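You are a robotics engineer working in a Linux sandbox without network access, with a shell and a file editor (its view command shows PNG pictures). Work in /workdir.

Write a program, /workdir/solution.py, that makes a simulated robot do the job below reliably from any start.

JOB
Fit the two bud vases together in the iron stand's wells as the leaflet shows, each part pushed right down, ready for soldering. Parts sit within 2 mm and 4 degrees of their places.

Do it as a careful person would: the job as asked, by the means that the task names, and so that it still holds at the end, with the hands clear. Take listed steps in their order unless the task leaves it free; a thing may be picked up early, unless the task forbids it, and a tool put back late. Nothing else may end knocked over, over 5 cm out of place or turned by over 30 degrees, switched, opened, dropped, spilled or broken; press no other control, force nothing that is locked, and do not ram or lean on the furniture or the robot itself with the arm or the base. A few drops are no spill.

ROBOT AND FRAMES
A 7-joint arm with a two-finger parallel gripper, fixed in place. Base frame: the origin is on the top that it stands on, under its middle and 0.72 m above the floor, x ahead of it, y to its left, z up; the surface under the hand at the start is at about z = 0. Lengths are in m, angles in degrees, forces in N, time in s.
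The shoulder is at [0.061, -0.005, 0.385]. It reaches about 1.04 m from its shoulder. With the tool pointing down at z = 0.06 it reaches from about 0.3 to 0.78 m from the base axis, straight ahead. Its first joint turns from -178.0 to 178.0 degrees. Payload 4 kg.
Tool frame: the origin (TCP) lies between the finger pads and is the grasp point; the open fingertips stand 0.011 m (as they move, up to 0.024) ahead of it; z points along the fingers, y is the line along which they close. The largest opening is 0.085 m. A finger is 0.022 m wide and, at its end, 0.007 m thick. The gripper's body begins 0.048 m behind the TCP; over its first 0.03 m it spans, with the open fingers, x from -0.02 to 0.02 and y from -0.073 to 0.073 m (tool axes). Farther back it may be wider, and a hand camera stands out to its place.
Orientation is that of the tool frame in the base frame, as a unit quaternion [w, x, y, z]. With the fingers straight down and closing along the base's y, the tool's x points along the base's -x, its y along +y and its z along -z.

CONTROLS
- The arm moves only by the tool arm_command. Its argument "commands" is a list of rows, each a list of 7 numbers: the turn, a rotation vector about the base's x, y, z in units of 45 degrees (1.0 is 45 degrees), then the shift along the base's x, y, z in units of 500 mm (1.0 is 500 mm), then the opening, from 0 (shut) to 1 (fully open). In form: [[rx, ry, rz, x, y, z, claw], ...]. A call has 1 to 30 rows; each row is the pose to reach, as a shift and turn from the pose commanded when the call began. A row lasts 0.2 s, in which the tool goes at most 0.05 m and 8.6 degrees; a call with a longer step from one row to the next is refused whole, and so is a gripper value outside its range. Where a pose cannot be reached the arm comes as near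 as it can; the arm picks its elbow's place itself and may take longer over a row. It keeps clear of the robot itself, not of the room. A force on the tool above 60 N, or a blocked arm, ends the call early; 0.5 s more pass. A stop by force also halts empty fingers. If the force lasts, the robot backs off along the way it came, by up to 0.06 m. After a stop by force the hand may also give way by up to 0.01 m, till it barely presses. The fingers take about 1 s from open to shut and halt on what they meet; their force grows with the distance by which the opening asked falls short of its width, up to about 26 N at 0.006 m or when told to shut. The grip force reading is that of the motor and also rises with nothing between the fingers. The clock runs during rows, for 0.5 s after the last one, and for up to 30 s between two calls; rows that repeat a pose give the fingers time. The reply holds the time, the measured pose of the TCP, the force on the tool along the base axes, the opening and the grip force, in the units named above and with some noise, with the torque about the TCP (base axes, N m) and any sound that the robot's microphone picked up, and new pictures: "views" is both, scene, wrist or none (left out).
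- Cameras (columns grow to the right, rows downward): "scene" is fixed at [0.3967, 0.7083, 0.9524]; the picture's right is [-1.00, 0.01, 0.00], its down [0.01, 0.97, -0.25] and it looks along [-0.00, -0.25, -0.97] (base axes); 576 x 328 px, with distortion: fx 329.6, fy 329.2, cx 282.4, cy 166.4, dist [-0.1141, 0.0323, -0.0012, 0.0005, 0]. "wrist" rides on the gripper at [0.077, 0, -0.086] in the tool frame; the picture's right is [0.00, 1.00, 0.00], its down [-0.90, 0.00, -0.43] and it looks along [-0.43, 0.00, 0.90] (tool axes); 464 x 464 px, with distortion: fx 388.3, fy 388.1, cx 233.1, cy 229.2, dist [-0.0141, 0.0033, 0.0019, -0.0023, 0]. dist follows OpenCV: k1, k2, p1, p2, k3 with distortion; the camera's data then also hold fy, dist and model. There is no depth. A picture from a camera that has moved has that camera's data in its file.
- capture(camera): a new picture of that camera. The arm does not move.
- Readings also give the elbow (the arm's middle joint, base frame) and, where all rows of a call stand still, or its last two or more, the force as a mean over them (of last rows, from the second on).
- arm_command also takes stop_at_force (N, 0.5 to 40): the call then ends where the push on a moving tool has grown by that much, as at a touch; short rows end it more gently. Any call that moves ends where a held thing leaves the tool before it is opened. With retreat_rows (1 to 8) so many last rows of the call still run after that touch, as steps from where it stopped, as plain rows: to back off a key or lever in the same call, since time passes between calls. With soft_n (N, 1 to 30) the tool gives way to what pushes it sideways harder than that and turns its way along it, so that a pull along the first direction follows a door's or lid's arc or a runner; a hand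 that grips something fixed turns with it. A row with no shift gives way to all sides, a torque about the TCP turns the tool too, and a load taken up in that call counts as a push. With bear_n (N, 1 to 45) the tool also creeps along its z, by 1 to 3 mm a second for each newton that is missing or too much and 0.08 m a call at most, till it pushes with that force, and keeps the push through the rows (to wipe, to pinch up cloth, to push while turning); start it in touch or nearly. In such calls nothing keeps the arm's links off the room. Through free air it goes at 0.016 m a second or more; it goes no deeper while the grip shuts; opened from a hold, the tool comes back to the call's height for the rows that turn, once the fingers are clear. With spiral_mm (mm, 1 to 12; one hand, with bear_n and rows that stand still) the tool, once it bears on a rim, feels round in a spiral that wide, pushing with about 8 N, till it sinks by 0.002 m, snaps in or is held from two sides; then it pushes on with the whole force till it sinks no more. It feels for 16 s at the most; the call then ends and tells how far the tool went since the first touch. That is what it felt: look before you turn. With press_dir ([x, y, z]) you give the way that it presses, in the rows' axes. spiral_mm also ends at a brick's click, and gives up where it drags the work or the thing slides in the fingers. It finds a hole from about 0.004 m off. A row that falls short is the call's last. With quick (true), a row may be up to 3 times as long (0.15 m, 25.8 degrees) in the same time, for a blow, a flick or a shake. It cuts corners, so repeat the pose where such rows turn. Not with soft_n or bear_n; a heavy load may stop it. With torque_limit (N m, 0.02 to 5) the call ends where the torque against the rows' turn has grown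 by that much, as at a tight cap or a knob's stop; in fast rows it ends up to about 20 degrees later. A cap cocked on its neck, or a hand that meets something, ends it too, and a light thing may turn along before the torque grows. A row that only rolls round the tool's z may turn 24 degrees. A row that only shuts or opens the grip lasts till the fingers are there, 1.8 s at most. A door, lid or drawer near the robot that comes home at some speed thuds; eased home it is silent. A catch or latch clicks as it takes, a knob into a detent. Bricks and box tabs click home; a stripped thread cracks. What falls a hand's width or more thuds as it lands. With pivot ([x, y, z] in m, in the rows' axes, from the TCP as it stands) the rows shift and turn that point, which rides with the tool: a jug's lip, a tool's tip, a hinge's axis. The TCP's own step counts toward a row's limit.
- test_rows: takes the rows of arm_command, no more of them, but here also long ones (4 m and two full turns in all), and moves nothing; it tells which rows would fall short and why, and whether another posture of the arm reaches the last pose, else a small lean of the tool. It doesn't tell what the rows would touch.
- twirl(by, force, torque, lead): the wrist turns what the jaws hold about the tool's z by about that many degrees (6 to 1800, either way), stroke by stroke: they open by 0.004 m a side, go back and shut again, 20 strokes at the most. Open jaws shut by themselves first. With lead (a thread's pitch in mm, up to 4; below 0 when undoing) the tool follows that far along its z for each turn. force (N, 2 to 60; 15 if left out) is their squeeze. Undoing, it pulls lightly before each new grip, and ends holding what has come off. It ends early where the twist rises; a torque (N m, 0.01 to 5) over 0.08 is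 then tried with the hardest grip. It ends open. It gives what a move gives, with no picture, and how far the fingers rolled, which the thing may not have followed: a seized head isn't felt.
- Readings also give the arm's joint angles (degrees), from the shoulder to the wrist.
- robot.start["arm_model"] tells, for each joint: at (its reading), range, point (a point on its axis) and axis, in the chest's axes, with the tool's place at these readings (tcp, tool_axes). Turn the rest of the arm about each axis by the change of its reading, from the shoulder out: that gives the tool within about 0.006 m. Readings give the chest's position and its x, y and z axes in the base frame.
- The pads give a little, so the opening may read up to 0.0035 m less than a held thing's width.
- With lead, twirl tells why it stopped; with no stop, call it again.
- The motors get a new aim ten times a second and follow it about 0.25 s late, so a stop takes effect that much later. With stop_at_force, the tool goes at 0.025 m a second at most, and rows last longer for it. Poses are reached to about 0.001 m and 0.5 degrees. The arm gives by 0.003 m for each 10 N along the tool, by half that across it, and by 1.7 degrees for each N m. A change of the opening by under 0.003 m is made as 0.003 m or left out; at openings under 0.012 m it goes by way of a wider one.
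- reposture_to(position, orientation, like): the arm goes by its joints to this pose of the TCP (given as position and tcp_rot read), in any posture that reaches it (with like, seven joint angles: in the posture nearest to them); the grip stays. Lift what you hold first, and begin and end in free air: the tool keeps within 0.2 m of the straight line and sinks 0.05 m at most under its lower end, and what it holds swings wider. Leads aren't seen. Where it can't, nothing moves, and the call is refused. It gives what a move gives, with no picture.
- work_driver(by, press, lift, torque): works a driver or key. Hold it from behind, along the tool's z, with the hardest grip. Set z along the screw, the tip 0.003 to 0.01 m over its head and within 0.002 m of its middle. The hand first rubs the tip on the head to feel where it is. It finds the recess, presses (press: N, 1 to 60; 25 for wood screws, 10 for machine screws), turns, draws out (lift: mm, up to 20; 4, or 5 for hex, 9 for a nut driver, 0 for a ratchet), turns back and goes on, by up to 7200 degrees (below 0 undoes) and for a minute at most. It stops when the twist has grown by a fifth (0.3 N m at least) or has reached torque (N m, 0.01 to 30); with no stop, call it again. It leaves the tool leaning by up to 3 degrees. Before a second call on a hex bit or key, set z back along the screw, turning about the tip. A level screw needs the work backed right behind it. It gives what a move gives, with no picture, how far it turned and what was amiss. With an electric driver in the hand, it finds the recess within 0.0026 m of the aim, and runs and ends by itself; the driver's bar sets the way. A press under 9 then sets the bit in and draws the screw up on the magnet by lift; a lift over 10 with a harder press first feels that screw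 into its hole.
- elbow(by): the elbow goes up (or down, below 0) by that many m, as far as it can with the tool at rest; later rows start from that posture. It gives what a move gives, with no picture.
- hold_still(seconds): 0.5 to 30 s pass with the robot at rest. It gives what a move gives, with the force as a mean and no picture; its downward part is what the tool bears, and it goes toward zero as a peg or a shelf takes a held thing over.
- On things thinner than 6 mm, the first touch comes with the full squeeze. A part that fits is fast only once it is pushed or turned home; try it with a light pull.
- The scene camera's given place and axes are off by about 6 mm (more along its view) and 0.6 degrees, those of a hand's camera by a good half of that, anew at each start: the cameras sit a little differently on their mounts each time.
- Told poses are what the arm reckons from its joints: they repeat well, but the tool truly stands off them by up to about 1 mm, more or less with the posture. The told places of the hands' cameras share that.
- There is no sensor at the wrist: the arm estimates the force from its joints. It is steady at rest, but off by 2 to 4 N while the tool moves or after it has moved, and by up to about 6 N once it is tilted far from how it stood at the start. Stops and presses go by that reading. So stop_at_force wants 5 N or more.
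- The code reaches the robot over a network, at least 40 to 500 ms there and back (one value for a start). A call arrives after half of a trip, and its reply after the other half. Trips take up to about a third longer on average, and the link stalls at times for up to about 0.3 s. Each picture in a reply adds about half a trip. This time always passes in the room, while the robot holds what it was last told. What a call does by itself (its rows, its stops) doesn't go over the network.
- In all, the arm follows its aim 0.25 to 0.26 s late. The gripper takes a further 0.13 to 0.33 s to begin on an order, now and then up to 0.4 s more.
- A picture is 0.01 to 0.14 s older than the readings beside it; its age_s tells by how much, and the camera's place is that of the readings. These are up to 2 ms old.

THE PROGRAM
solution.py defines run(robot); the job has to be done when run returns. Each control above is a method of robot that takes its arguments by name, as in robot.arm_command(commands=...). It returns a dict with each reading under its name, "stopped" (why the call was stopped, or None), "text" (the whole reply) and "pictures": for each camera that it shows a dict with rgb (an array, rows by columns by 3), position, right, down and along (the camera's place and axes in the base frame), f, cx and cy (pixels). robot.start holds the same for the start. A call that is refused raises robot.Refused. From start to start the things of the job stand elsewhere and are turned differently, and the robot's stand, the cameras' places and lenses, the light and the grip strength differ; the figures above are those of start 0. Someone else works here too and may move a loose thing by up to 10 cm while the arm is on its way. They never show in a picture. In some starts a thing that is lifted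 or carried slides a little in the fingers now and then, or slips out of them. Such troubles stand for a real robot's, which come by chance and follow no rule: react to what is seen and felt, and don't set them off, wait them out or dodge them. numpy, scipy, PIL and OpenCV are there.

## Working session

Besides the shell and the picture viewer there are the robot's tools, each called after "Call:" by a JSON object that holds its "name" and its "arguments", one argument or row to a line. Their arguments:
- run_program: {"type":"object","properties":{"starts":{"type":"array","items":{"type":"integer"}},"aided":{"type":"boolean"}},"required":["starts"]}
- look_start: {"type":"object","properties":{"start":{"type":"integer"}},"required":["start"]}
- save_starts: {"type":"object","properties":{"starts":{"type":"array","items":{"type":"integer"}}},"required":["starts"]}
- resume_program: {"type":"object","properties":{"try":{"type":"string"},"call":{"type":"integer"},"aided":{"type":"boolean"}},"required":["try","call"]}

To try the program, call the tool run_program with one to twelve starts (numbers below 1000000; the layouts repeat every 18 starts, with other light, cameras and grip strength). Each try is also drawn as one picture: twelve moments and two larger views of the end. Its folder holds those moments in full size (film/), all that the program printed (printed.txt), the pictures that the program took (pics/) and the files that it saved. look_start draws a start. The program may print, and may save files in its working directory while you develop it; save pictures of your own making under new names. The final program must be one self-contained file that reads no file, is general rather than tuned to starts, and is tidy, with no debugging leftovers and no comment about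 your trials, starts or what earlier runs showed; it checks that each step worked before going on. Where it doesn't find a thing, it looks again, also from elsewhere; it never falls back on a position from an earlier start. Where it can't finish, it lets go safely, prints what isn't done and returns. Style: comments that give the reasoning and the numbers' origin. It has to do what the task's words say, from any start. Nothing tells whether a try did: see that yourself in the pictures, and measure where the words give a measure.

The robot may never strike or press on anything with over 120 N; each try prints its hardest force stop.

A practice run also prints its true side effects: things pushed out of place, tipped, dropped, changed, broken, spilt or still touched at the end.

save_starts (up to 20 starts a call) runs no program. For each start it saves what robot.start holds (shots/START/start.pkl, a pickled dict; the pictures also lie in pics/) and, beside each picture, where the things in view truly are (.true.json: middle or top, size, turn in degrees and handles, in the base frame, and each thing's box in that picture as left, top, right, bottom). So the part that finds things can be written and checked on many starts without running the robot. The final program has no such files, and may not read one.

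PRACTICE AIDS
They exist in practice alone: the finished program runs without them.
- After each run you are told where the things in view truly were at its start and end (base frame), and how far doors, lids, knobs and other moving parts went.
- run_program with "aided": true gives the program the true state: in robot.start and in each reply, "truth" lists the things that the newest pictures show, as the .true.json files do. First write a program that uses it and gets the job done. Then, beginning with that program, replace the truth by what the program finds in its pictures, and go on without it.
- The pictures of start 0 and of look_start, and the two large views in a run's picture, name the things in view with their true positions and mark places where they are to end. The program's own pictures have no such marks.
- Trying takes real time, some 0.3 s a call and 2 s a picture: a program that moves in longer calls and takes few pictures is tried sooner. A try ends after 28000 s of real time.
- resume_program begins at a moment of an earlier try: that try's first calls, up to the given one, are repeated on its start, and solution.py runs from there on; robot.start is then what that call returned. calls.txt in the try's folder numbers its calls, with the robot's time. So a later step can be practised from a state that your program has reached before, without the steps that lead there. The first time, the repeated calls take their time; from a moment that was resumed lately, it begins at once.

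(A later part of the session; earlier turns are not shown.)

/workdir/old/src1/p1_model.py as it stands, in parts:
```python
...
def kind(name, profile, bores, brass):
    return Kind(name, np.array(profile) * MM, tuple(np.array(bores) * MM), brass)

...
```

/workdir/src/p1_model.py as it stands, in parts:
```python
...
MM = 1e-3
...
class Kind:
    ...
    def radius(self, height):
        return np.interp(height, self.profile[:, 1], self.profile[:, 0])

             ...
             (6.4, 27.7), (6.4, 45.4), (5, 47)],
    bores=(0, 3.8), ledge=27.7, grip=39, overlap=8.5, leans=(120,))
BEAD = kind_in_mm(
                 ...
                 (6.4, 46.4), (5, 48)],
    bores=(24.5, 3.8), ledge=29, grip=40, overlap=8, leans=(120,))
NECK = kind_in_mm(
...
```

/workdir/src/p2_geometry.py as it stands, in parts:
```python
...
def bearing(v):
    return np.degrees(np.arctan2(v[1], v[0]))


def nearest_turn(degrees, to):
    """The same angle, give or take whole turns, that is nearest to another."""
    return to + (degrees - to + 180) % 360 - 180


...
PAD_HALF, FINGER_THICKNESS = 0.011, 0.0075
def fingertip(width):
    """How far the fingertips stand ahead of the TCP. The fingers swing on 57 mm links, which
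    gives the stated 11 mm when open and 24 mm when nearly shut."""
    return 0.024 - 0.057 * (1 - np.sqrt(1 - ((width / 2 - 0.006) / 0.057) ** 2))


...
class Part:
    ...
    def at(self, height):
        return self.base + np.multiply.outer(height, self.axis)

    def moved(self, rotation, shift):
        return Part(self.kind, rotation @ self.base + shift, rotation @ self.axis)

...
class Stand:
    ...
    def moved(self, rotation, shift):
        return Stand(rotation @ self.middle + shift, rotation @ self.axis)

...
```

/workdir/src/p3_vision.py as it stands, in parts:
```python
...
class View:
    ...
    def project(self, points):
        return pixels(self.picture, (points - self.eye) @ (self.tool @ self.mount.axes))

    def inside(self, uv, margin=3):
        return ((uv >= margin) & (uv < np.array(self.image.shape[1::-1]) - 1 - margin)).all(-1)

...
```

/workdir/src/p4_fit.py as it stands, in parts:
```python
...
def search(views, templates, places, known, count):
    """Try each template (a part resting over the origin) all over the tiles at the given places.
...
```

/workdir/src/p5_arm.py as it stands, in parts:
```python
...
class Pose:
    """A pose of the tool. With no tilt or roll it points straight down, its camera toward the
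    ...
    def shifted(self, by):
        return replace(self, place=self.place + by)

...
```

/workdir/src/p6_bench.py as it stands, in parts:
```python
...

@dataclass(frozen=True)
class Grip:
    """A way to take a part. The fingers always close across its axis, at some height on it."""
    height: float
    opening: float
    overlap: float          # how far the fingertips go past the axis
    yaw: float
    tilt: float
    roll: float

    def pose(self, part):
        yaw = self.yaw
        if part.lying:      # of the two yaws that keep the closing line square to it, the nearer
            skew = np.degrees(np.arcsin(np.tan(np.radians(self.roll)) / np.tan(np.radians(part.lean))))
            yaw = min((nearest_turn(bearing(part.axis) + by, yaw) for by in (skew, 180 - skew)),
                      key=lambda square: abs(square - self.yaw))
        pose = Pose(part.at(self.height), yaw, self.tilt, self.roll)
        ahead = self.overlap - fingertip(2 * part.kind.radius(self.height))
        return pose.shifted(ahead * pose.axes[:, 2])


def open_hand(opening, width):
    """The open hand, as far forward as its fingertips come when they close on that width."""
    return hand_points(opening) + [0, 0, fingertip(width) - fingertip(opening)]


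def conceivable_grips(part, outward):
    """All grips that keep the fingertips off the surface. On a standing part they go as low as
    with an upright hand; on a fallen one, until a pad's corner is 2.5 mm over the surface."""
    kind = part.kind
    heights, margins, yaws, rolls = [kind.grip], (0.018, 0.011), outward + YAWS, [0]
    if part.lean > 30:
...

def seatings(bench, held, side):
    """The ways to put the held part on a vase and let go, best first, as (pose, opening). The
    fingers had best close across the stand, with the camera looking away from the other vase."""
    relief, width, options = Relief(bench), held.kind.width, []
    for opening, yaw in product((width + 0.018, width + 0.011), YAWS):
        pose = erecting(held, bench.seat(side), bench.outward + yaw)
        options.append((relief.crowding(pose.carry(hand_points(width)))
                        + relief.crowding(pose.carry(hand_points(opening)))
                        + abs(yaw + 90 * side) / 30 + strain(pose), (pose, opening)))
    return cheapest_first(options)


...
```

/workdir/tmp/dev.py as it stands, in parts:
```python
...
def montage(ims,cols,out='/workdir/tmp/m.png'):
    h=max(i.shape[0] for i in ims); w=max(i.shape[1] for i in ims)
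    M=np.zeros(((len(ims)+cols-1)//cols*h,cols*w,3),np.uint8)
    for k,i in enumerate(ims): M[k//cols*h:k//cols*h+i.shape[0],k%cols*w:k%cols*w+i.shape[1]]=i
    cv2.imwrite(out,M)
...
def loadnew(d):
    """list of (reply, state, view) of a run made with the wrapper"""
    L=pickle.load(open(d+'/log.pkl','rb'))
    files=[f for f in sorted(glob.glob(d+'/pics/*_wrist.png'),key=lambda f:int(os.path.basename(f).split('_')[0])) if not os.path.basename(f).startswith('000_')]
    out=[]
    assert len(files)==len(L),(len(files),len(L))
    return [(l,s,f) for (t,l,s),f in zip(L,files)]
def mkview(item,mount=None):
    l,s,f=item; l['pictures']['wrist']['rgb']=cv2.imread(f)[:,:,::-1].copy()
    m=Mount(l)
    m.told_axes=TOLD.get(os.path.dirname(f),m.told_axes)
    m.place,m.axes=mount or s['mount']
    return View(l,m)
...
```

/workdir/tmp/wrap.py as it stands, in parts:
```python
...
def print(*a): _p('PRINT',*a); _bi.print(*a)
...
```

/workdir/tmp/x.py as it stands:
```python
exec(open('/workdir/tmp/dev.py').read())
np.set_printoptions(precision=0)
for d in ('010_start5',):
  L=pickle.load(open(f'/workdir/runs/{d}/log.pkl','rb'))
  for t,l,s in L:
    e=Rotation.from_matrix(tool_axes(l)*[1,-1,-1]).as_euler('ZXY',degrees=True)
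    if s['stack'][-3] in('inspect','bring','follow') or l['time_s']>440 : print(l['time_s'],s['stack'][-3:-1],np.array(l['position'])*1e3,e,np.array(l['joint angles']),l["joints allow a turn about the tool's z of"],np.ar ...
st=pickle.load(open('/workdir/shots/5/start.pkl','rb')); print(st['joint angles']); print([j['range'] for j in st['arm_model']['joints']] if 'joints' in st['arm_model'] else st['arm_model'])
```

```bash
cd /workdir; for s in 7 12; do echo "#### $s"; grep -vE 'aim|touch' runs/016_start$s/dbg.txt | sed -E 's/(stock [A-Za-z]+ [0-9]+s).*/\1 &/' | python3 -c "
import sys,re
for l in sys.stdin:
    l=l.rstrip()
    if 'stock' in l:
        h=l.split('stock')[0]+'stock'+l.split('stock')[1][:11]
        print(h,' | '.join(x.strip() for x in l.split('|') if 'lean' in x)[-200:])
    else: print(l[:170])
" | sed -n '1,200p' | grep -vE 'confirm moved.*tilt 0$' ; done
```

```text
#### 7
  32.2 #13 calibrate [336.3 456.1  34. ] 134.92 [0.79, 0.75, 0.88, 0.74, 0.74, 0.82] [[0.336, 0.456, 0.023]]
  46.7 #20 stock True 9s  
  73.9 #31   width 0.0128 26.6
  74.7 #32   held [-0.2  0.1 21. ] lean 0.0 like 0.62 err [-0.3 -0.6  0. ] tilt 0 z 12.0 F [-0.9, 0.9, 1.2]
  96.4 #41   ! laid shoulder [-169.6   56.8   39.1]
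 112.7 #48 stock True 26s  sho 0.66 [-165   55   29] lean 117
 156.4 #59   width 0.054 26.9
 157.2 #60   held [ 0.3 -0.1  7.3] lean 0.0 like 0.59 err [-0.5 -0.6  0. ] tilt 0 z 12.0 F [-1.3, 0.7, 2.3]
 172.3 #67   ! laid belly [113.1 -56.7  43.9]
 189.0 #75 stock True 29s  bel 0.79 [112 -60  34] lean 77 | sho 0.69 [-165   55   30] lean 117
 236.8 #86   width 0.0428 25.6
 237.6 #87   held [ 0.1 -0.1 11.1] lean 0.0 like 0.76 err [ 0.1 -0.6  0. ] tilt 0 z 12.0 F [-1.2, 0.7, 0.3]
 257.2 #95   ! laid mouth [198.   28.   30.8]
 275.3 #103 stock True 18s  bel 0.78 [112 -60  34] lean 78 | mou 0.70 [198  23  28] lean 70 | sho 0.65 [-165   55   30] lean 117
 275.3 #103 PRINT experiment over
 306.9 #109 stock True 1s  bel 0.78 [112 -60  34] lean 77 | mou 0.69 [198  23  28] lean 70 | sho 0.65 [-165   55   30] lean 117
 306.9 #110 == foot [-92.  90.  36.] lean 0 h 39 yaw 0 tilt 0 roll 0 ov 8.5 open 31 crowd 2.5
 315.0 #113 == foot [-92.  90.  36.] lean 0 h 39 yaw 0 tilt 0 roll 0 ov 8.5 open 31 crowd 2.5
 326.9 #121   width 0.0128 27.0
 327.7 #122   held [ 0.2 -0.1 15.5] lean 0.0 like 0.59 err [-0.4 -0.   0. ] tilt 0 z 12.0 F [-0.8, 0.1, 0.9]
 335.9 #127   held [ 0.7 -0.1 14.7] lean 0.3 like 0.70 err [-0.4 -0.2  0.7] tilt 0 z 112.8 F [-0.9, -0.6, -0.8]
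 341.8 #130   held [ 0.8 -0.1 14.6] lean 0.5 like 0.68 err [-0.  -0.3  0.7] tilt 0 z 48.9 F [-1.3, 0.5, 0.7]
 350.1 #135   held [ 0.7 -0.1 14.7] lean 0.7 like 0.60 err [-0.4 -0.4  0.5] tilt 0 z 28.8 F [-1.6, 1.6, 1.2]
 357.6 #140   done foot -1 est off [-0.2 -0.1] like 0.64 ('true off', array([-1.1, -0.3]), 'z', 0.028, 'tilt', 0) [-0.3 -0.1]
 357.6 #141 == foot [153.  34.  36.] lean 0 h 39 yaw 50 tilt 0 roll 0 ov 8.5 open 31 crowd 2.5
 363.4 #144 == foot [153.  34.  36.] lean 0 h 39 yaw 10 tilt 0 roll 0 ov 8.5 open 31 crowd 2.5
 375.6 #152   width 0.0128 27.2
 376.4 #153   held [ 0.1 -0.1 15.8] lean 0.0 like 0.61 err [-0.4 -0.1  0. ] tilt 0 z 12.0 F [-1.6, 2.5, 2.2]
 384.9 #158   held [ 0.7 -0.1 14.9] lean 0.2 like 0.76 err [-0.1  0.1  0.7] tilt 0 z 112.8 F [-0.9, 0.2, -0.3]
 391.1 #161   held [ 0.7 -0.1 14.8] lean 0.3 like 0.71 err [0.3 0.4 1.1] tilt 0 z 49.2 F [-0.8, 0.5, 0.2]
 399.3 #166   held [ 0.8 -0.1 14.7] lean 0.2 like 0.65 err [0.3 1.  0.8] tilt 0 z 28.9 F [-1.3, 1.0, 1.1]
 406.6 #171   done foot 1 est off [0.  0.3] like 0.70 ('true off', array([-0.6,  0. ]), 'z', 0.028, 'tilt', 0) [-0.3 -0.1]
 406.6 #172 == bead [-110.  -24.   17.] lean 0 h 5 yaw 60 tilt 0 roll 0 ov 3.0 open 46 crowd 2.5
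 415.5 #176 == bead [-110.  -24.   17.] lean 0 h 5 yaw 60 tilt 0 roll 0 ov 3.0 open 46 crowd 2.5
 428.5 #184   width 0.0265 26.1
 429.3 #185   held [-0.2 -0.1 20.1] lean 0.0 like 0.67 err [-0.1 -0.4  0. ] tilt 0 z 12.0 F [0.5, 0.7, 0.9]
 435.1 #190   held [-0.  -0.1 19.8] lean 1.5 like 0.77 err [-0.2 -0.5 -0.4] tilt 0 z 135.0 F [0.3, 1.2, -0.3]
 440.0 #193   held [ 0.5 -0.  19.6] lean 1.7 like 0.80 err [-0.1 -0.6  1. ] tilt 1 z 90.3 F [-0.6, -0.1, 1.2]
 449.5 #198   held [ 0.4 -0.  19.7] lean 1.3 like 0.75 err [-0.4 -0.2  0.1] tilt 0 z 56.4 F [-0.7, 0.7, 1.4]
 455.8 #203   done bead -1 est off [ 0.4 -0.4] like 0.55 ('true off', array([-0.1, -0.3]), 'z', 0.056, 'tilt', 0) [-0.3 -0.1]
 455.8 #204 == bead [ -98. -100.   17.] lean 0 h 5 yaw 40 tilt 0 roll 0 ov 3.0 open 46 crowd 5.0
 460.6 #207 == bead [ -98. -100.   17.] lean 0 h 5 yaw 40 tilt 0 roll 0 ov 3.0 open 46 crowd 5.0
 473.7 #215   width 0.0268 26.4
 474.5 #216   held [-0.1 -0.1 20.2] lean 0.0 like 0.71 err [-0.1 -0.6  0. ] tilt 0 z 12.0 F [-0.2, -0.3, 1.7]
 484.2 #222   held [ 0.  -0.1 20.2] lean 0.2 like 0.86 err [ 0.4 -0.1  0.8] tilt 0 z 134.8 F [-1.4, 0.8, 1.1]
 489.1 #225   held [ 0.  -0.1 20.3] lean 0.7 like 0.81 err [ 0.  -0.  -0.1] tilt 0 z 90.0 F [-0.8, 0.3, 0.4]
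 498.7 #230   held [-0.1 -0.1 20. ] lean 0.8 like 0.71 err [0.2 0.6 0.4] tilt 0 z 56.6 F [-0.5, 1.5, 1.9]
 505.0 #235   done bead 1 est off [-0.5  0.2] like 0.58 ('true off', array([-1.6,  0. ]), 'z', 0.056, 'tilt', 0) [-0.3 -0.1]
 505.0 #236 == belly [112. -60.  34.] lean 77 h 71 yaw 87 tilt -30 roll -10 ov 5.0 open 80 crowd 2.5
 515.8 #240   confirm moved [-0.3 -0.3 -0.2] like 0.70 err [ 0.3 -1.   0.9] tilt 78
 515.8 #241 == belly [112. -60.  34.] lean 77 h 71 yaw 87 tilt -30 roll -10 ov 5.0 open 80 crowd 2.5
 521.9 #244   confirm moved [ 0.1 -0.6 -0.7] like 0.68 err [-0.2 -0.8  0.3] tilt 78
 526.4 #247   confirm moved [-0.1 -0.   0.1] like 0.63 err [-0.1 -0.8  0.4] tilt 78
 529.7 #249   width 0.054 26.5
 530.5 #250   held [-0.4 -0.  15.2] lean 77.3 like 0.63 err [-0.2 -0.7  0.2] tilt 78 z 23.8 F [-2.7, 0.9, 2.9]
 541.3 #256   held [ 0.3 -0.1 14.6] lean 0.3 like 0.71 err [ 0.7 -0.3  0.3] tilt 0 z 135.3 F [-0.4, 0.5, -1.3]
 548.8 #259   held [ 0.4 -0.1 14.6] lean 0.3 like 0.65 err [-0.2  0.3  0.4] tilt 0 z 90.4 F [-1.0, 0.0, -2.3]
 558.9 #264   held [ 0.3 -0.1 14.6] lean 0.2 like 0.64 err [0.5 0.3 0.1] tilt 0 z 66.2 F [1.4, 0.3, 0.5]
 567.9 #269   done belly -1 est off [0.4 0.3] like 0.44 ('true off', array([-0.1,  0.7]), 'z', 0.066, 'tilt', 0) [-0.3 -0.1]
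 567.9 #270 == belly [-249.  -77.   55.] lean 0 h 71 yaw -50 tilt 0 roll 0 ov 13.0 open 72 crowd 2.5
 576.6 #274 == belly [-248.  -77.   55.] lean 0 h 71 yaw -50 tilt 0 roll 0 ov 13.0 open 72 crowd 2.5
 581.1 #277 PRINT Setback: a belly is not where it was.
 595.1 #284 stock True 35s  bel 0.71 [-121  -26   33] lean 77 | mou 0.68 [198  23  29] lean 70 | sho 0.65 [-165   55   30] lean 117
 595.1 #285 == belly [-121.  -26.   33.] lean 77 h 7 yaw -43 tilt 0 roll 0 ov 11.0 open 53 crowd 2.5
 631.7 #287   confirm moved [ 0.4 -0.1  0.3] like 0.70 err [ 0.8 -0.3 -0.2] tilt 78
 631.7 #288 == belly [-121.  -25.   34.] lean 77 h 7 yaw -43 tilt 0 roll 0 ov 11.0 open 53 crowd 2.5
 638.7 #291   confirm moved [-0.2  0.3 -0.5] like 0.64 err [ 0.8 -0.1 -0.3] tilt 78
 643.1 #294   confirm moved [-0.5  0.1  0. ] like 0.62 err [ 0.2 -0.4 -0.5] tilt 78
 645.9 #296   width 0.0308 26.5
 647.5 #297 PRINT Setback: the fingers did not close on a belly.
 662.2 #304 stock True 1s  mou 0.69 [198  23  29] lean 70 | sho 0.65 [-165   55   30] lean 117 | bel 0.70 [-121  -25   33] lean 78
 691.0 #315 stock True 1s  mou 0.74 [198  23  29] lean 70 | sho 0.65 [-165   55   29] lean 117 | bel 0.68 [-120  -25   34] lean 77
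 691.0 #316 == belly [-120.  -25.   34.] lean 77 h 7 yaw -42 tilt -10 roll 10 ov 4.2 open 53 crowd 2.5
 697.9 #318   confirm moved [-0.  -0.7  0.2] like 0.67 err [ 0.7 -0.2 -0.1] tilt 78
 697.9 #319 == belly [-121.  -25.   34.] lean 78 h 7 yaw -42 tilt 0 roll 0 ov 11.0 open 53 crowd 2.5
 704.6 #322   confirm moved [-0.1  0.5 -0.4] like 0.64 err [ 0.7  0.2 -0.2] tilt 78
 709.0 #325   confirm moved [-0.6  0.3 -0.1] like 0.62 err [ 0.1 -0.  -0.3] tilt 78
 711.8 #327   width 0.0308 26.6
 713.6 #328 PRINT Setback: the fingers did not close on a belly.
 728.3 #335 stock True 1s  mou 0.69 [198  23  29] lean 70 | sho 0.67 [-165   55   30] lean 117 | bel 0.70 [-121  -25   33] lean 78
 757.2 #346 stock True 1s  mou 0.75 [198  23  29] lean 70 | sho 0.66 [-165   55   29] lean 117 | bel 0.66 [-121  -25   34] lean 77
 774.8 #354 stock True 2s  mou 0.74 [198  23  29] lean 70 | sho 0.66 [-165   55   30] lean 117 | bel 0.67 [-121  -25   34] lean 77
 774.8 #355 == belly [-121.  -25.   34.] lean 77 h 7 yaw -42 tilt 0 roll 0 ov 11.0 open 53 crowd 2.5
 785.1 #357   confirm moved [-0.1 -0.3  0.2] like 0.68 err [-0.1  0.1  0.1] tilt 78
 785.1 #358 == belly [-121.  -25.   34.] lean 77 h 7 yaw -42 tilt 0 roll 0 ov 11.0 open 53 crowd 2.5
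 792.0 #361   confirm moved [ 0.   0.1 -0.6] like 0.63 err [ 0.   0.2 -0.1] tilt 78
 796.4 #364   confirm moved [-0.3  0.2 -0.1] like 0.61 err [-0.3 -0.1 -0.3] tilt 78
 799.2 #366   width 0.0308 26.7
 801.3 #367 PRINT Setback: the fingers did not close on a belly.
 815.8 #374 stock True 62s  mou 0.71 [198  23  29] lean 70 | sho 0.67 [-165   55   30] lean 117 | bel 0.52 [-390 -162   22] lean 77
 872.9 #385 stock True 105s  mou 0.75 [198  23  29] lean 70 | sho 0.64 [-165   55   29] lean 117 | bel 0.53 [-425 -118   22] lean 77
 918.9 #393 stock False 103s mou 0.74 [198  23  29] lean 70 | sho 0.65 [-165   55   29] lean 117 | bel 0.68 [-120  -25   34] lean 77
 918.9 #394 == belly [-120.  -25.   34.] lean 77 h 7 yaw -41 tilt 0 roll 0 ov 11.0 open 53 crowd 2.5
 955.9 #396   confirm moved [ 0.2 -0.4  0.1] like 0.67 err [-0.1 -0.6 -0.1] tilt 78
 955.9 #397 == belly [-121.  -25.   34.] lean 77 h 7 yaw -42 tilt 0 roll 0 ov 11.0 open 53 crowd 2.5
 962.8 #400   confirm moved [-0.2  0.2 -0.3] like 0.63 err [-0.1 -0.4 -0.1] tilt 78
 967.2 #403   confirm moved [-0.5  0.3 -0. ] like 0.61 err [-0.6 -0.5 -0.3] tilt 78
 970.2 #405   width 0.0304 26.9
 972.0 #406 PRINT Setback: the fingers did not close on a belly.
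 986.6 #413 stock True 58s  mou 0.69 [198  23  29] lean 70 | sho 0.67 [-165   55   29] lean 117 | bel 0.51 [-425 -113   22] lean 78
1043.9 #424 stock True 97s  mou 0.72 [198  23  29] lean 70 | sho 0.63 [-165   55   29] lean 117 | bel 0.51 [-426 -123   22] lean 78
1089.8 #432 stock False 105s mou 0.73 [198  23  29] lean 70 | sho 0.65 [-165   55   29] lean 117 | bel 0.44 [-112  -63   33] lean 78
1089.8 #433 == belly [-112.  -63.   33.] lean 78 h 71 yaw 15 tilt 0 roll 20 ov 9.4 open 80 crowd 5.0
1126.7 #435   confirm moved [ 0.9 -0.2  0.1] like 0.34 err [-35.3  18.1  -0.5] tilt 78
1126.7 #436 == belly [-112.  -63.   34.] lean 78 h 71 yaw 16 tilt 0 roll 10 ov 11.0 open 80 crowd 10.0
1132.8 #439 PRINT Setback: a belly is not where it was.
1146.6 #446 stock True 61s  mou 0.70 [198  23  29] lean 70 | sho 0.66 [-165   55   30] lean 117 | bel 0.55 [-424 -112   22] lean 78
1203.7 #457 stock True 2s  mou 0.74 [198  23  29] lean 70 | sho 0.63 [-165   55   29] lean 117 | bel 0.54 [-423 -112   22] lean 78
1221.5 #465 stock False 115s mou 0.73 [198  23  29] lean 70 | sho 0.65 [-165   55   29] lean 117 | bel 0.46 [-83 -63  33] lean 77
1221.5 #466 == belly [-83. -63.  33.] lean 77 h 71 yaw 135 tilt 0 roll -30 ov 1.8 open 80 crowd 25.0
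1258.0 #468   confirm moved [-1.1  5.6  0.4] like 0.38 err [54.4 -0.8 -0.6] tilt 78
1258.0 #469 == belly [-81. -62.  33.] lean 78 h 71 yaw 130 tilt -40 roll -20 ov 4.8 open 72 crowd 25.0
1266.2 #472 PRINT Setback: a belly is not where it was.
1275.8 #475 PRINT Not done: still to be fitted are 2 x shoulder, 2 x bead, 2 x neck, 2 x mouth, 1 x belly.
1275.8 #475 cpu 887
#### 12
  32.8 #14 calibrate [335.3 456.1  34. ] 135.05 [0.77, 0.72, 0.89, 0.71, 0.78, 0.75] [[0.336, 0.456, 0.023]]
  47.0 #21 stock True 9s  
  74.4 #32   width 0.0129 40.9
  75.2 #33   held [ 0.7 -0.1 19.9] lean 0.0 like 0.65 err [-0.8  0.1  0. ] tilt 0 z 12.0 F [-0.1, -0.7, -0.7]
  98.5 #42   ! laid foot [169.7   0.2  36.8]
 116.1 #50 stock True 45s  foo 0.53 [-395 -129   16] lean 120
 164.1 #61   width 0.0129 41.1
 164.9 #62   held [ 0.5 -0.1 20.6] lean 0.0 like 0.61 err [-1.1  0.1  0. ] tilt 0 z 12.0 F [-1.8, 1.5, 0.3]
 179.7 #68   ! stopped stopped in row 23: the force on the tool changed by as much as was ask [-0.3  0.2 20.1] [1.1, -0.6, -1.5] {'stop_at_force': 7}
 182.8 #70   ! laid shoulder [169.7   0.2  39.1]
 200.3 #78 stock True 48s  foo 0.67 [96 41 29] lean 121
 249.2 #89   width 0.0203 40.8
 250.1 #90   held [ 0.2 -0.2  3.8] lean 0.0 like 0.70 err [-0.7 -0.1  0. ] tilt 0 z 12.0 F [-0.5, 0.8, -0.1]
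 265.9 #97   ! laid neck [-198.   -28.5   33.3]
 284.2 #105 stock True 18s  foo 0.67 [96 41 29] lean 121 | nec 0.72 [-193  -28   23] lean 90
 284.2 #105 PRINT experiment over
 315.6 #111 stock True 27s  foo 0.68 [96 42 29] lean 121 | nec 0.72 [-193  -28   23] lean 90
 315.6 #112 == foot [96. 42. 29.] lean 121 h 7 yaw -31 tilt -20 roll -10 ov 5.0 open 74 crowd 2.5
 348.5 #114   confirm moved [ 0.3 -0.2  0.2] like 0.62 err [ 69.9 -38.5  -3.4] tilt 104
 348.5 #115 == foot [96. 42. 30.] lean 120 h 7 yaw -32 tilt -20 roll -10 ov 5.0 open 74 crowd 2.5
 354.2 #118   confirm moved [-0.3  0.2  0.4] like 0.59 err [ 73.3 -30.6  -3.1] tilt 104
 358.6 #121   confirm moved [0.4 0.2 0.3] like 0.56 err [ 73.6 -30.5  -2.6] tilt 104
 361.6 #123   width 0.0539 39.3
 363.4 #124 PRINT Setback: the fingers did not close on a foot.
 378.6 #131 stock True 1s  foo 0.67 [96 42 30] lean 121 | nec 0.72 [-193  -28   23] lean 90
 378.6 #132 == foot [96. 42. 30.] lean 121 h 7 yaw -31 tilt -30 roll -10 ov 5.0 open 74 crowd 2.5
 385.3 #134   confirm moved [ 0.3 -0.  -0.1] like 0.59 err [ 69.8 -38.5  -2.9] tilt 104
 385.3 #135 == foot [96. 42. 30.] lean 120 h 7 yaw -31 tilt -30 roll -10 ov 5.0 open 74 crowd 2.5
 391.4 #138   confirm moved [-0.9 -0.2  0.8] like 0.51 err [ 72.5 -31.6  -2.5] tilt 104
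 395.6 #141   confirm moved [ 0.3  0.4 -0.2] like 0.52 err [ 72.8 -30.9  -2.5] tilt 104
 398.6 #143   width 0.0536 39.9
 400.2 #144 PRINT Setback: the fingers did not close on a foot.
 416.5 #152 stock True 1s  foo 0.66 [96 42 30] lean 121 | nec 0.71 [-193  -28   23] lean 90
 445.1 #163 stock True 83s  sho 0.59 [96 42 29] lean 119 | nec 0.74 [-193  -29   22] lean 90
 445.1 #164 == foot [ 17. -97.  36.] lean 0 h 39 yaw 70 tilt 0 roll 0 ov 8.5 open 31 crowd 2.5
 483.8 #168 == foot [ 17. -97.  36.] lean 0 h 39 yaw 70 tilt 0 roll 0 ov 8.5 open 31 crowd 2.5
 495.9 #176   width 0.0129 41.4
 496.7 #177   held [ 0.2 -0.2 15.3] lean 0.0 like 0.61 err [-0.2  0.2  0. ] tilt 0 z 12.0 F [-1.8, 0.8, 1.1]
 503.3 #182   held [ 0.3 -0.1 14.9] lean 0.5 like 0.74 err [-0.7  0.2  0.2] tilt 1 z 112.4 F [-2.9, -0.2, -1.8]
 509.3 #185   held [ 0.3 -0.2 15. ] lean 1.0 like 0.67 err [0.5 0.4 0.2] tilt 1 z 48.6 F [-0.7, -0.4, -0.1]
 517.5 #190   held [ 0.3 -0.2 15. ] lean 0.9 like 0.59 err [-0.3  0.6  0.2] tilt 1 z 28.5 F [1.8, 0.0, 0.4]
 524.8 #195   done foot -1 est off [-0.1  0.2] like 0.58 ('true off', array([-0.2,  0.7]), 'z', 0.028, 'tilt', 0) [ 0.7 -0.1]
 524.8 #196 == foot [-409. -136.   24.] lean 0 h 39 yaw 0 tilt 30 roll 0 ov 3.5 open 31 crowd 10.0
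 532.2 #198 PRINT Setback: a foot is not where it was.
 547.5 #205 stock False 49s  sho 0.62 [96 42 29] lean 119 | foo 0.50 [-400 -130   16] lean 120 | nec 0.70 [-193  -28   23] lean 90
 604.5 #216 stock True 2s  sho 0.60 [96 42 29] lean 119 | nec 0.72 [-193  -29   22] lean 90 | foo 0.50 [-399 -127   16] lean 119
 604.5 #216 == foot [-399. -127.   16.] lean 119 None
 604.5 #216 PRINT Setback: no foot was found that the hand can get at.
 618.6 #222 stock True 48s  sho 0.63 [96 42 29] lean 119 | foo 0.52 [-400 -129   16] lean 120 | nec 0.71 [-193  -28   22] lean 90
 675.6 #233 stock True 2s  sho 0.61 [96 42 29] lean 119 | foo 0.54 [-399 -128   16] lean 119 | nec 0.72 [-193  -28   22] lean 90
 675.6 #233 == foot [-399. -128.   16.] lean 119 None
 675.6 #233 PRINT Setback: no foot was found that the hand can get at.
 690.1 #239 stock True 49s  sho 0.60 [96 42 29] lean 119 | foo 0.55 [-391 -153   16] lean 119 | nec 0.70 [-193  -28   22] lean 90
 747.1 #250 stock True 83s  sho 0.61 [96 42 29] lean 119 | foo 0.53 [-401 -116   16] lean 120 | nec 0.72 [-193  -28   22] lean 90
 793.1 #258 stock False 83s  sho 0.63 [96 42 29] lean 119 | nec 0.72 [-193  -28   22] lean 90
 793.1 #259 == foot [169.  -1.  36.] lean 0 h 39 yaw 40 tilt 0 roll 0 ov 8.5 open 31 crowd 2.5
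 828.3 #261 PRINT Setback: a foot is not where it was.
 843.6 #268 stock True 46s  sho 0.64 [96 42 29] lean 119 | foo 0.53 [-292 -109   16] lean 120 | nec 0.72 [-193  -28   23] lean 90
 900.7 #279 stock True 40s  sho 0.62 [96 42 29] lean 119 | nec 0.72 [-193  -29   22] lean 90
 946.6 #287 stock False 74s  sho 0.63 [96 42 29] lean 119 | nec 0.74 [-193  -29   22] lean 90
 946.6 #288 == foot [-390. -130.   24.] lean 0 h 39 yaw -10 tilt 0 roll 0 ov 8.5 open 24 crowd 10.0
 987.5 #291 PRINT Setback: a foot is not where it was.
1004.0 #298 stock True 1s  sho 0.62 [96 42 28] lean 119 | nec 0.71 [-193  -28   23] lean 90
1032.5 #309 stock True 82s  sho 0.61 [96 42 29] lean 119 | foo 0.53 [-400 -129   16] lean 119 | nec 0.71 [-193  -29   22] lean 90
1078.5 #317 stock False 85s  sho 0.63 [96 42 29] lean 119 | nec 0.73 [-193  -29   22] lean 90 | foo 0.40 [-402 -123   16] lean 120
1078.5 #317 == foot [-402. -123.   16.] lean 120 None
1078.5 #317 PRINT Setback: no foot was found that the hand can get at.
1122.6 #323 stock True 1s  sho 0.64 [96 42 29] lean 119 | foo 0.52 [-400 -128   16] lean 120 | nec 0.72 [-193  -28   22] lean 90
1151.6 #334 stock True 86s  sho 0.60 [96 42 29] lean 119 | foo 0.54 [-404 -142   16] lean 120 | nec 0.71 [-193  -28   22] lean 90
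1197.6 #342 stock False 90s  sho 0.62 [96 42 29] lean 119 | nec 0.72 [-193  -29   22] lean 90
1197.6 #342 PRINT Setback: no foot was found that the hand can get at.
1231.7 #343 PRINT Not done: still to be fitted are 4 x bead, 2 x belly, 2 x shoulder, 2 x neck, 2 x mouth, 1 x foot.
1231.7 #343 cpu 1086
```

```bash
cd /workdir && cat > tmp/show.py <<'E'
import sys,re
for l in open('/workdir/runs/%s/dbg.txt'%sys.argv[1]):
    l=l.rstrip()
    if re.search(r'aim|touch|confirm moved.*tilt 0$|held .*tilt [01] |width|done .*tilt\', 0|== .*lean 0 h.*crowd (2.5|5.0)',l) and '!' not in l: continue
    if 'stock' in l:
        print(l.split('stock')[0]+'stock'+l.split('stock')[1][:11],len(l.split('|')),' | '.join(x.strip() for x in l.split('|') if 'lean' in x)[-200:])
    else: print(l[:170])
E
python3 tmp/show.py 016_start9; echo; python3 tmp/show.py 016_start2;  echo; python3 tmp/show.py 016_start6
```

```text
  33.8 #13 calibrate [509.8 135.   34. ] 90.00 [0.83, 0.81, 0.93, 0.76, 0.81, 0.9] [[0.51, 0.135, 0.023]]
  48.5 #20 stock True 9s be 14 
  98.3 #40   ! laid foot [-200.   -40.    36.9]
 115.1 #48 stock True 28s b 14 
 178.6 #68   ! laid neck [120.   40.   33.5]
 196.4 #76 stock True 43s b 14 nec 0.78 [116  42  23] lean 90
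 264.3 #95   ! stopped stopped in row 17: the force on the tool changed by as much as was ask [ 0.2 -0.8 28.1] [-1.7, -0.7, -3.3] {'stop_at_force': 7}
 267.1 #97   ! laid mouth [-200.   -40.    30.7]
 284.4 #105 stock True 2s be 14 nec 0.76 [116  42  23] lean 90
 284.4 #105 PRINT experiment over
 299.8 #111 stock True 2s be 14 nec 0.77 [116  43  23] lean 91
 350.8 #142 == foot [-393. -150.   24.] lean 0 None
 350.8 #142 PRINT Setback: no foot was found that the hand can get at.
 365.1 #149 stock True 20s b 13 nec 0.77 [116  42  23] lean 91 | mou 0.55 [-236  -11   28] lean 69
 365.1 #149 == foot [-392. -152.   24.] lean 0 None
 365.1 #149 PRINT Setback: no foot was found that the hand can get at.
 399.8 #155 stock True 1s be 13 nec 0.78 [116  42  23] lean 91 | mou 0.55 [-236  -11   28] lean 69
 428.3 #166 stock False 59s  13 nec 0.80 [116  42  23] lean 91 | mou 0.46 [-236  -18   26] lean 180
 474.5 #174 stock False 95s  13 foo 0.76 [-197  -48   29] lean 119 | nec 0.79 [116  42  23] lean 91 | mou 0.45 [-235  -19   26] lean 179
 474.5 #175 == foot [-197.  -48.   29.] lean 119 h 7 yaw 95 tilt 20 roll -20 ov 3.7 open 74 crowd 5.0
 513.0 #178   confirm moved [ 0.4 -0.4 -0.4] like 0.67 err [-0.4  0.  -0.4] tilt 120
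 513.0 #179 == foot [-197.  -48.   29.] lean 119 h 7 yaw 94 tilt 10 roll -20 ov 5.0 open 74 crowd 10.0
 519.6 #182   confirm moved [-0.3  0.1 -0. ] like 0.60 err [-0.4  0.3 -0.4] tilt 120
 524.1 #185   confirm moved [ 0.1 -0.2  0.1] like 0.53 err [-0.5  0.7 -0.5] tilt 120
 528.1 #188   held [-23.3  -3.2  36.3] lean 119.6 like 0.52 err [-0.1  3.2  0.5] tilt 119 z 40.1 F [-1.0, -0.4, 0.6]
 529.3 #189 PRINT Setback: a foot has to be put down elsewhere first.
 554.5 #198   ! set down [601.9 109.8  88. ] -60 50
 569.5 #205 stock True 44s b 13 foo 0.72 [18 73 29] lean 119 | nec 0.77 [116  42  23] lean 91 | mou 0.55 [-236  -11   28] lean 69
 626.6 #216 stock False 62s  13 foo 0.72 [18 73 29] lean 119 | nec 0.80 [116  42  23] lean 91
 673.1 #224 stock False 59s  12 foo 0.73 [18 73 29] lean 119 | nec 0.79 [116  42  23] lean 91
 673.1 #225 == foot [18. 73. 29.] lean 119 h 7 yaw -48 tilt -50 roll -10 ov 9.5 open 74 crowd 2.5
 708.9 #227   confirm moved [-0.1  0.1 -0.3] like 0.63 err [-0.5 -0.3 -0.3] tilt 120
 708.9 #228 == foot [18. 73. 29.] lean 119 h 7 yaw -48 tilt -50 roll -10 ov 9.5 open 74 crowd 2.5
 715.8 #231   confirm moved [-0.2  0.3  0.1] like 0.55 err [-0.8 -0.3 -0.4] tilt 120
 720.0 #234   confirm moved [ 0.   0.  -0.5] like 0.59 err [-0.8 -0.4 -0.8] tilt 120
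 723.8 #237   held [-30.1  -0.1   1.6] lean 120.3 like 0.59 err [-0.7 -0.4 -1.2] tilt 120 z 39.7 F [0.3, -2.4, 1.4]
 725.0 #238 PRINT Setback: a foot has to be put down elsewhere first.
 745.6 #246   ! set down [597.3 121.9  78.8] -60 50
 761.3 #254 stock True 24s b 13 nec 0.78 [116  42  22] lean 91 | mou 0.53 [-236  -11   28] lean 69
 812.7 #265 stock False 65s  13 nec 0.80 [116  42  22] lean 91 | mou 0.47 [-236  -18   26] lean 180
 859.0 #273 stock False 55s  13 nec 0.79 [116  42  22] lean 91 | mou 0.43 [-236  -19   26] lean 180
1355.7 #561 == neck [116.  42.  22.] lean 91 h 7 yaw 121 tilt 0 roll 0 ov 8.9 open 46 crowd 5.0
1367.1 #564   confirm moved [ 0.3 -0.1 -0. ] like 0.80 err [-0.2 -0.2  0.4] tilt 91
1367.1 #565 == neck [116.  42.  22.] lean 91 h 7 yaw 121 tilt 0 roll 0 ov 8.9 open 46 crowd 5.0
1374.5 #568   confirm moved [0.2 0.  0.1] like 0.78 err [-0.2 -0.2  0.6] tilt 91
1378.5 #571   confirm moved [-0.1  0.1  0.1] like 0.77 err [-0.1 -0.   0.7] tilt 91
1382.3 #574   held [-27.6   0.3  15.3] lean 91.0 like 0.68 err [-0.  -0.3  1.2] tilt 91 z 23.6 F [-0.3, -0.9, 2.4]
1383.5 #575 PRINT Setback: a neck has to be put down elsewhere first.
1407.1 #584   ! set down [451.  295.2  77.7] 0 50
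1424.6 #592 stock False 65s  4 nec 0.74 [158 -86  23] lean 90 | mou 0.49 [-235  -21   28] lean 68
1481.7 #603 stock False 73s  4 nec 0.77 [158 -86  23] lean 90 | mou 0.45 [-236  -18   26] lean 180
1528.1 #611 stock False 62s  4 nec 0.77 [158 -86  23] lean 90 | mou 0.44 [-235  -19   26] lean 180
1528.1 #612 == neck [158. -86.  23.] lean 90 h 35 yaw -3 tilt -10 roll 0 ov 6.5 open 48 crowd 0.0
1564.0 #614   confirm moved [-0.  -0.3  0.2] like 0.78 err [-0.1 -0.5  1.1] tilt 91
1564.0 #615 == neck [158. -86.  23.] lean 90 h 35 yaw -3 tilt -10 roll 0 ov 5.0 open 48 crowd 0.0
1569.7 #618   confirm moved [-0.1  0.4 -0. ] like 0.75 err [-0.2 -0.1  1.1] tilt 91
1574.2 #621   confirm moved [ 0.3 -0.  -0. ] like 0.70 err [ 0.1 -0.1  1. ] tilt 91
1578.0 #624   held [ 0.  -0.1 19. ] lean 90.7 like 0.74 err [0.1 0.4 0.8] tilt 91 z 23.1 F [-0.5, 0.5, 1.1]
1664.1 #675 == mouth [-235.  -19.   26.] lean 180 h 7 yaw -70 tilt -60 roll 0 ov 5.0 open 42 crowd 5.0
1671.8 #677   confirm moved [-5.2  3.2 -0. ] like 0.41 err [-2.9 -2.4 -4. ] tilt 168
1671.8 #678 == mouth [-232.  -24.   26.] lean 179 h 7 yaw -70 tilt -60 roll 0 ov 5.0 open 42 crowd 5.0
1679.8 #681   confirm moved [ 7.4 -4.   0. ] like 0.33 err [ 3.4  3.3 -4. ] tilt 168
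1684.1 #684   confirm moved [-6.9  1.7  0. ] like 0.40 err [-0.6 -2.6 -4. ] tilt 168
1687.9 #687   held [-15.9  -0.1  30.9] lean 180.0 like 0.75 err [-0.7  0.3 -0. ] tilt 180 z 40.0 F [1.3, -3.1, 0.4]
1689.1 #688 PRINT Setback: a mouth has to be put down elsewhere first.
1715.4 #697   ! set down [601.3 -46.1  80.5] 60 50
1731.3 #704 stock True 26s m 2 mou 0.69 [-201   81   28] lean 70
1731.3 #705 == mouth [-201.   81.   28.] lean 70 h 27 yaw 62 tilt -30 roll 0 ov 11.0 open 70 crowd 1.0
1765.2 #707   confirm moved [-0.1 -0.  -0. ] like 0.65 err [-0.5  0.1  0.4] tilt 70
1765.2 #708 == mouth [-201.   81.   28.] lean 70 h 27 yaw 62 tilt -30 roll 0 ov 11.0 open 70 crowd 1.0
1771.4 #711   confirm moved [-0.1 -0.3  0.1] like 0.71 err [-0.8 -0.   0.5] tilt 70
1775.6 #714   confirm moved [-0. -0.  0.] like 0.76 err [-0.8  0.   0.5] tilt 70
1779.5 #717   held [ 0.2  0.  11.4] lean 70.5 like 0.68 err [-0.8 -0.1  0.4] tilt 70 z 23.8 F [-2.1, 0.1, -0.7]
1813.5 #737 == mouth [225.  75.  26.] lean 0 h 27 yaw 60 tilt 0 roll 0 ov 11.0 open 62 crowd 1.0
1887.7 #775 PRINT Both vases are fitted.
1887.7 #775 cpu 893

  35.1 #14 calibrate [509.8 135.   34. ] 90.00 [0.82, 0.79, 0.92, 0.75, 0.82, 0.79] [[0.51, 0.135, 0.023]]
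  49.9 #21 stock True 9s be 14 
  96.4 #41   ! laid foot [-160.    40.    36.9]
 115.5 #49 stock True 28s b 14 
 179.0 #67   ! stopped stopped in row 13: the force on the tool changed by as much as was ask [ 0.4  0.4 44.6] [-1.5, -1.5, -0.7] {'stop_at_force': 7}
 181.9 #69   ! laid neck [-160.    40.    33.5]
 201.1 #77 stock True 19s b 14 nec 0.67 [-87  44  23] lean 90
 258.8 #96   ! stopped stopped in row 17: the force on the tool changed by as much as was ask [ 0.2 -0.1 25.7] [-3.1, -1.3, -0.1] {'stop_at_force': 7}
 261.7 #98   ! laid mouth [-200.    40.    30.8]
 280.7 #106 stock True 19s b 14 mou 0.67 [-243   42   28] lean 69 | nec 0.69 [-87  44  23] lean 90
 280.7 #106 PRINT experiment over
 314.0 #112 stock True 1s be 14 mou 0.68 [-243   42   28] lean 70 | nec 0.67 [-87  44  22] lean 91
 364.6 #144 == foot [-391. -137.   24.] lean 0 h 39 yaw 0 tilt 30 roll 0 ov 3.5 open 31 crowd 10.0
 372.1 #146 PRINT Setback: a foot is not where it was.
 387.8 #153 stock True 27s b 13 mou 0.68 [-243   42   28] lean 70 | foo 0.67 [-154   43   29] lean 119 | nec 0.69 [-87  44  22] lean 91
 387.8 #154 == foot [-154.   43.   29.] lean 119 h 7 yaw -118 tilt -50 roll 0 ov 11.0 open 74 crowd 0.0
 422.5 #156   confirm moved [ 0.2  0.5 -0.7] like 0.68 err [-0.6  0.2 -0.9] tilt 120
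 422.5 #157 == foot [-154.   43.   28.] lean 119 h 7 yaw -118 tilt -50 roll 0 ov 11.0 open 74 crowd 0.0
 429.3 #160   confirm moved [-0.2 -0.   0.7] like 0.48 err [-0.3  0.  -0.4] tilt 120
 433.7 #163   confirm moved [-0.5  0.2  0.3] like 0.55 err [-0.3 -0.4 -0. ] tilt 120
 437.6 #166   held [-29.9   0.1  -1. ] lean 120.0 like 0.62 err [-0.3 -0.3 -0.4] tilt 120 z 40.4 F [-2.0, -0.7, -1.2]
 439.0 #167 PRINT Setback: a foot has to be put down elsewhere first.
 466.9 #177   ! set down [596.4 -13.6  78.7] 60 50
 483.0 #184 stock True 3s be 13 mou 0.69 [-243   43   28] lean 70 | nec 0.68 [-87  44  22] lean 91
 514.2 #195 stock True 2s mo 13 mou 0.69 [-243   43   29] lean 70 | nec 0.68 [-87  44  23] lean 91
 669.0 #290 == neck [-87.  44.  23.] lean 91 h 35 yaw 9 tilt 30 roll 0 ov 3.3 open 48 crowd 5.0
 676.0 #292   confirm moved [ 0.1  0.3 -0.2] like 0.72 err [-0.1  0.1  0.6] tilt 91
 676.0 #293 == neck [-87.  44.  23.] lean 91 h 35 yaw 8 tilt 30 roll 0 ov 3.3 open 48 crowd 5.0
 682.6 #296   confirm moved [0.7 0.2 0. ] like 0.75 err [0.6 0.2 0.9] tilt 91
 686.8 #299   confirm moved [ 0.2  0.1 -0.2] like 0.69 err [0.8 0.2 0.7] tilt 91
 690.7 #302   held [ 0.1  0.1 20.9] lean 90.6 like 0.70 err [0.9 0.3 0.7] tilt 91 z 22.9 F [0.2, -0.2, 1.6]
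 691.9 #303 PRINT Setback: a neck has to be put down elsewhere first.
 714.5 #312   ! set down [580.9  -0.5  98.7] 60 -60
 730.8 #319 stock True 2s be 10 mou 0.69 [-243   43   29] lean 70
1153.9 #573 == mouth [-243.   43.   29.] lean 70 h 27 yaw -75 tilt 10 roll -10 ov 9.1 open 70 crowd 1.0
1160.8 #575   confirm moved [ 0.1 -0.1 -0.5] like 0.79 err [0.2 0.4 0.5] tilt 70
1160.8 #576 == mouth [-243.   43.   28.] lean 70 h 27 yaw -75 tilt 10 roll -10 ov 9.1 open 70 crowd 1.0
1167.3 #579   confirm moved [-0.2  0.2 -0.5] like 0.82 err [-0.1  0.2 -0. ] tilt 70
1171.9 #582   confirm moved [ 0.2 -0.1  0.1] like 0.85 err [-0.   0.4  0.2] tilt 70
1175.8 #585   held [ 0.4  0.2 12.6] lean 69.5 like 0.82 err [ 0.2 -0.3 -0.2] tilt 70 z 22.9 F [-0.2, -0.9, -0.7]
1287.9 #643 PRINT Both vases are fitted.
1287.9 #643 cpu 187

  38.5 #14 calibrate [370.3 421.3  34. ] 135.10 [0.82, 0.76, 0.88, 0.71, 0.77, 0.79] [[0.371, 0.421, 0.023]]
  55.8 #21 stock True 8s mo 14 
  79.2 #27   ! experiment setback a foot is not where it was
  99.4 #35 stock True 2s mo 14 
 120.6 #44   ! experiment setback a shoulder is not where it was
 140.6 #52 stock True 1s mo 14 
 170.2 #67   unreachable [304.7 577.5  40.7] 165 -65
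 188.7 #74   ! laid neck [169.6  56.9  33.4]
 209.0 #82 stock True 16s m 14 nec 0.72 [165  61  23] lean 90
 209.0 #82 PRINT experiment over
 241.5 #88 stock True 1s mo 14 nec 0.70 [165  61  23] lean 90
 879.4 #407 == neck [165.  61.  23.] lean 90 h 35 yaw 91 tilt -20 roll 0 ov 4.9 open 48 crowd 0.0
 890.9 #410   confirm moved [-0.3  0.4 -0.2] like 0.67 err [1.9 0.2 1. ] tilt 91
 890.9 #411 == neck [165.  61.  23.] lean 90 h 35 yaw 91 tilt -20 roll 0 ov 4.9 open 48 crowd 0.0
 898.2 #414   confirm moved [ 0.3 -0.4 -0.4] like 0.68 err [1.4 0.1 0.9] tilt 91
 903.8 #417   confirm moved [ 0.2 -0.   0.5] like 0.79 err [1.2 0.  1.3] tilt 91
 908.9 #420   held [ 0.1  0.  18.8] lean 90.1 like 0.76 err [0.5 0.7 1. ] tilt 90 z 23.1 F [0.9, -2.2, 1.3]
1168.0 #541 PRINT Both vases are fitted.
1168.0 #541 cpu 105
```

```bash
cd /workdir && cat > tmp/u9.py <<'E'
exec(open('/workdir/tmp/dev.py').read())
I=loadnew('/workdir/runs/016_start12'); ims=[]
for k,it in enumerate(I):
    l,s,f=it
    T=[t for t in l['truth'] if 'foot' in t['name'] and t['tilt']>50]
    if T and (100<l['time_s']<120 or 410<l['time_s']<450 or 820<l['time_s']<830):
        v=mkview(it); c=np.array(T[0]['centre']); uv=v.project(c[None])[0].astype(int)
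        if v.inside(uv,30):
            print(l['time_s'],T[0])
            im=v.picture['rgb'][max(uv[1]-60,0):uv[1]+60,max(uv[0]-60,0):uv[0]+60,::-1]
            ims.append(cv2.resize((255*(im/255.)**.7).astype(np.uint8),None,fx=3,fy=3,interpolation=cv2.INTER_CUBIC))
montage(ims[:8],4)
E
python3 tmp/u9.py
```

```text
112.4 {'name': 'vase foot', 'centre': [0.215, 0.578, 0.036], 'size': [0.048, 0.048, 0.047], 'yaw': -105.0, 'tilt': 90, 'foot_top_z': [0.007, 0.065]}
116.1 {'name': 'vase foot', 'centre': [0.215, 0.578, 0.036], 'size': [0.048, 0.048, 0.047], 'yaw': -105.0, 'tilt': 90, 'foot_top_z': [0.007, 0.065]}
412.8 {'name': 'vase foot', 'centre': [0.22, 0.574, 0.033], 'size': [0.048, 0.048, 0.047], 'yaw': -169.0, 'tilt': 104, 'foot_top_z': [0.002, 0.065]}
416.5 {'name': 'vase foot', 'centre': [0.22, 0.574, 0.033], 'size': [0.048, 0.048, 0.047], 'yaw': -169.0, 'tilt': 104, 'foot_top_z': [0.002, 0.065]}
422.6 {'name': 'vase foot', 'centre': [0.22, 0.574, 0.033], 'size': [0.048, 0.048, 0.047], 'yaw': -169.0, 'tilt': 104, 'foot_top_z': [0.002, 0.065]}
430.1 {'name': 'vase foot', 'centre': [0.22, 0.574, 0.033], 'size': [0.048, 0.048, 0.047], 'yaw': -169.0, 'tilt': 104, 'foot_top_z': [0.002, 0.065]}
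445.1 {'name': 'vase foot', 'centre': [0.22, 0.574, 0.033], 'size': [0.048, 0.048, 0.047], 'yaw': -169.0, 'tilt': 104, 'foot_top_z': [0.002, 0.065]}
828.3 {'name': 'vase foot', 'centre': [0.22, 0.575, 0.033], 'size': [0.048, 0.048, 0.047], 'yaw': -168.0, 'tilt': 104, 'foot_top_z': [0.002, 0.065]}
```

View /workdir/tmp/m.png

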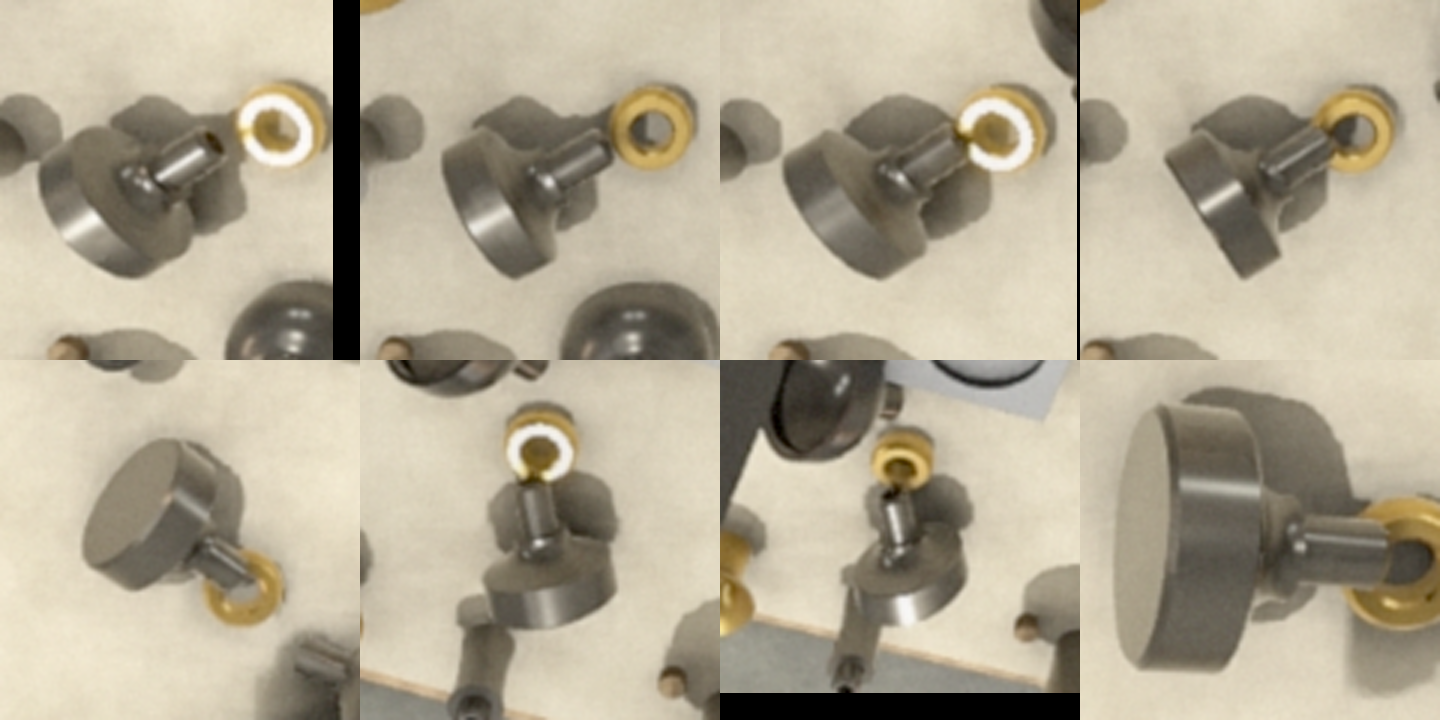

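```bash
cd /workdir && python3 - <<'E'
p='src/p1_model.py'; s=open(p).read()
s=s.replace("ledge=27.7, grip=39, overlap=8.5, leans=(120,))","ledge=27.7, grip=39, overlap=8.5, leans=(90, 120))")
s=s.replace("ledge=29, grip=40, overlap=8, leans=(120,))","ledge=29, grip=40, overlap=8, leans=(97, 120))")
open(p,'w').write(s)

p='src/p6_bench.py'; s=open(p).read()
a=s.index('@dataclass(frozen=True)\nclass Grip:'); b=s.index('def seatings(')
s=s[:a]+'''@dataclass(frozen=True)
class Grip:
    """A way to take a part. The fingers always close across its axis, at some height on it."""
    height: float
    overlap: float          # how far the fingertips go past the axis there
    margin: float           # how much wider than the part they open
    yaw: float
    tilt: float
    roll: float

    def axes(self, part):
        """The hand's turn, with its TCP at that height on the axis."""
        yaw = self.yaw
        if part.lying:      # of the two yaws that keep the closing line square to it, the nearer
            skew = np.degrees(np.arcsin(np.tan(np.radians(self.roll)) / np.tan(np.radians(part.lean))))
            yaw = min((nearest_turn(bearing(part.axis) + by, yaw) for by in (skew, 180 - skew)),
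                      key=lambda square: abs(square - self.yaw))
        return Pose(part.at(self.height), yaw, self.tilt, self.roll)

    def width(self, part):
        """The part's greatest width between the pads."""
        along = np.arange(-0.038, 0.038, MM)
        x, _, z = np.outer(part.axis @ self.axes(part).axes, along)
        return 2 * part.kind.radius(self.height + along[(abs(x) < PAD_HALF) & (z < self.overlap)]).max()

    def pose(self, part):
        pose = self.axes(part)
        return pose.shifted((self.overlap - fingertip(self.width(part))) * pose.axes[:, 2])


'''+s[s.index('def open_hand('):]
open('/tmp/x.py','w').write(s)
E
sed -n '/^def open_hand/,/^def seatings/p' src/p6_bench.py | head -5
```

```text
def open_hand(opening, width):
    """The open hand, as far forward as its fingertips come when they close on that width."""
    return hand_points(opening) + [0, 0, fingertip(width) - fingertip(opening)]
```

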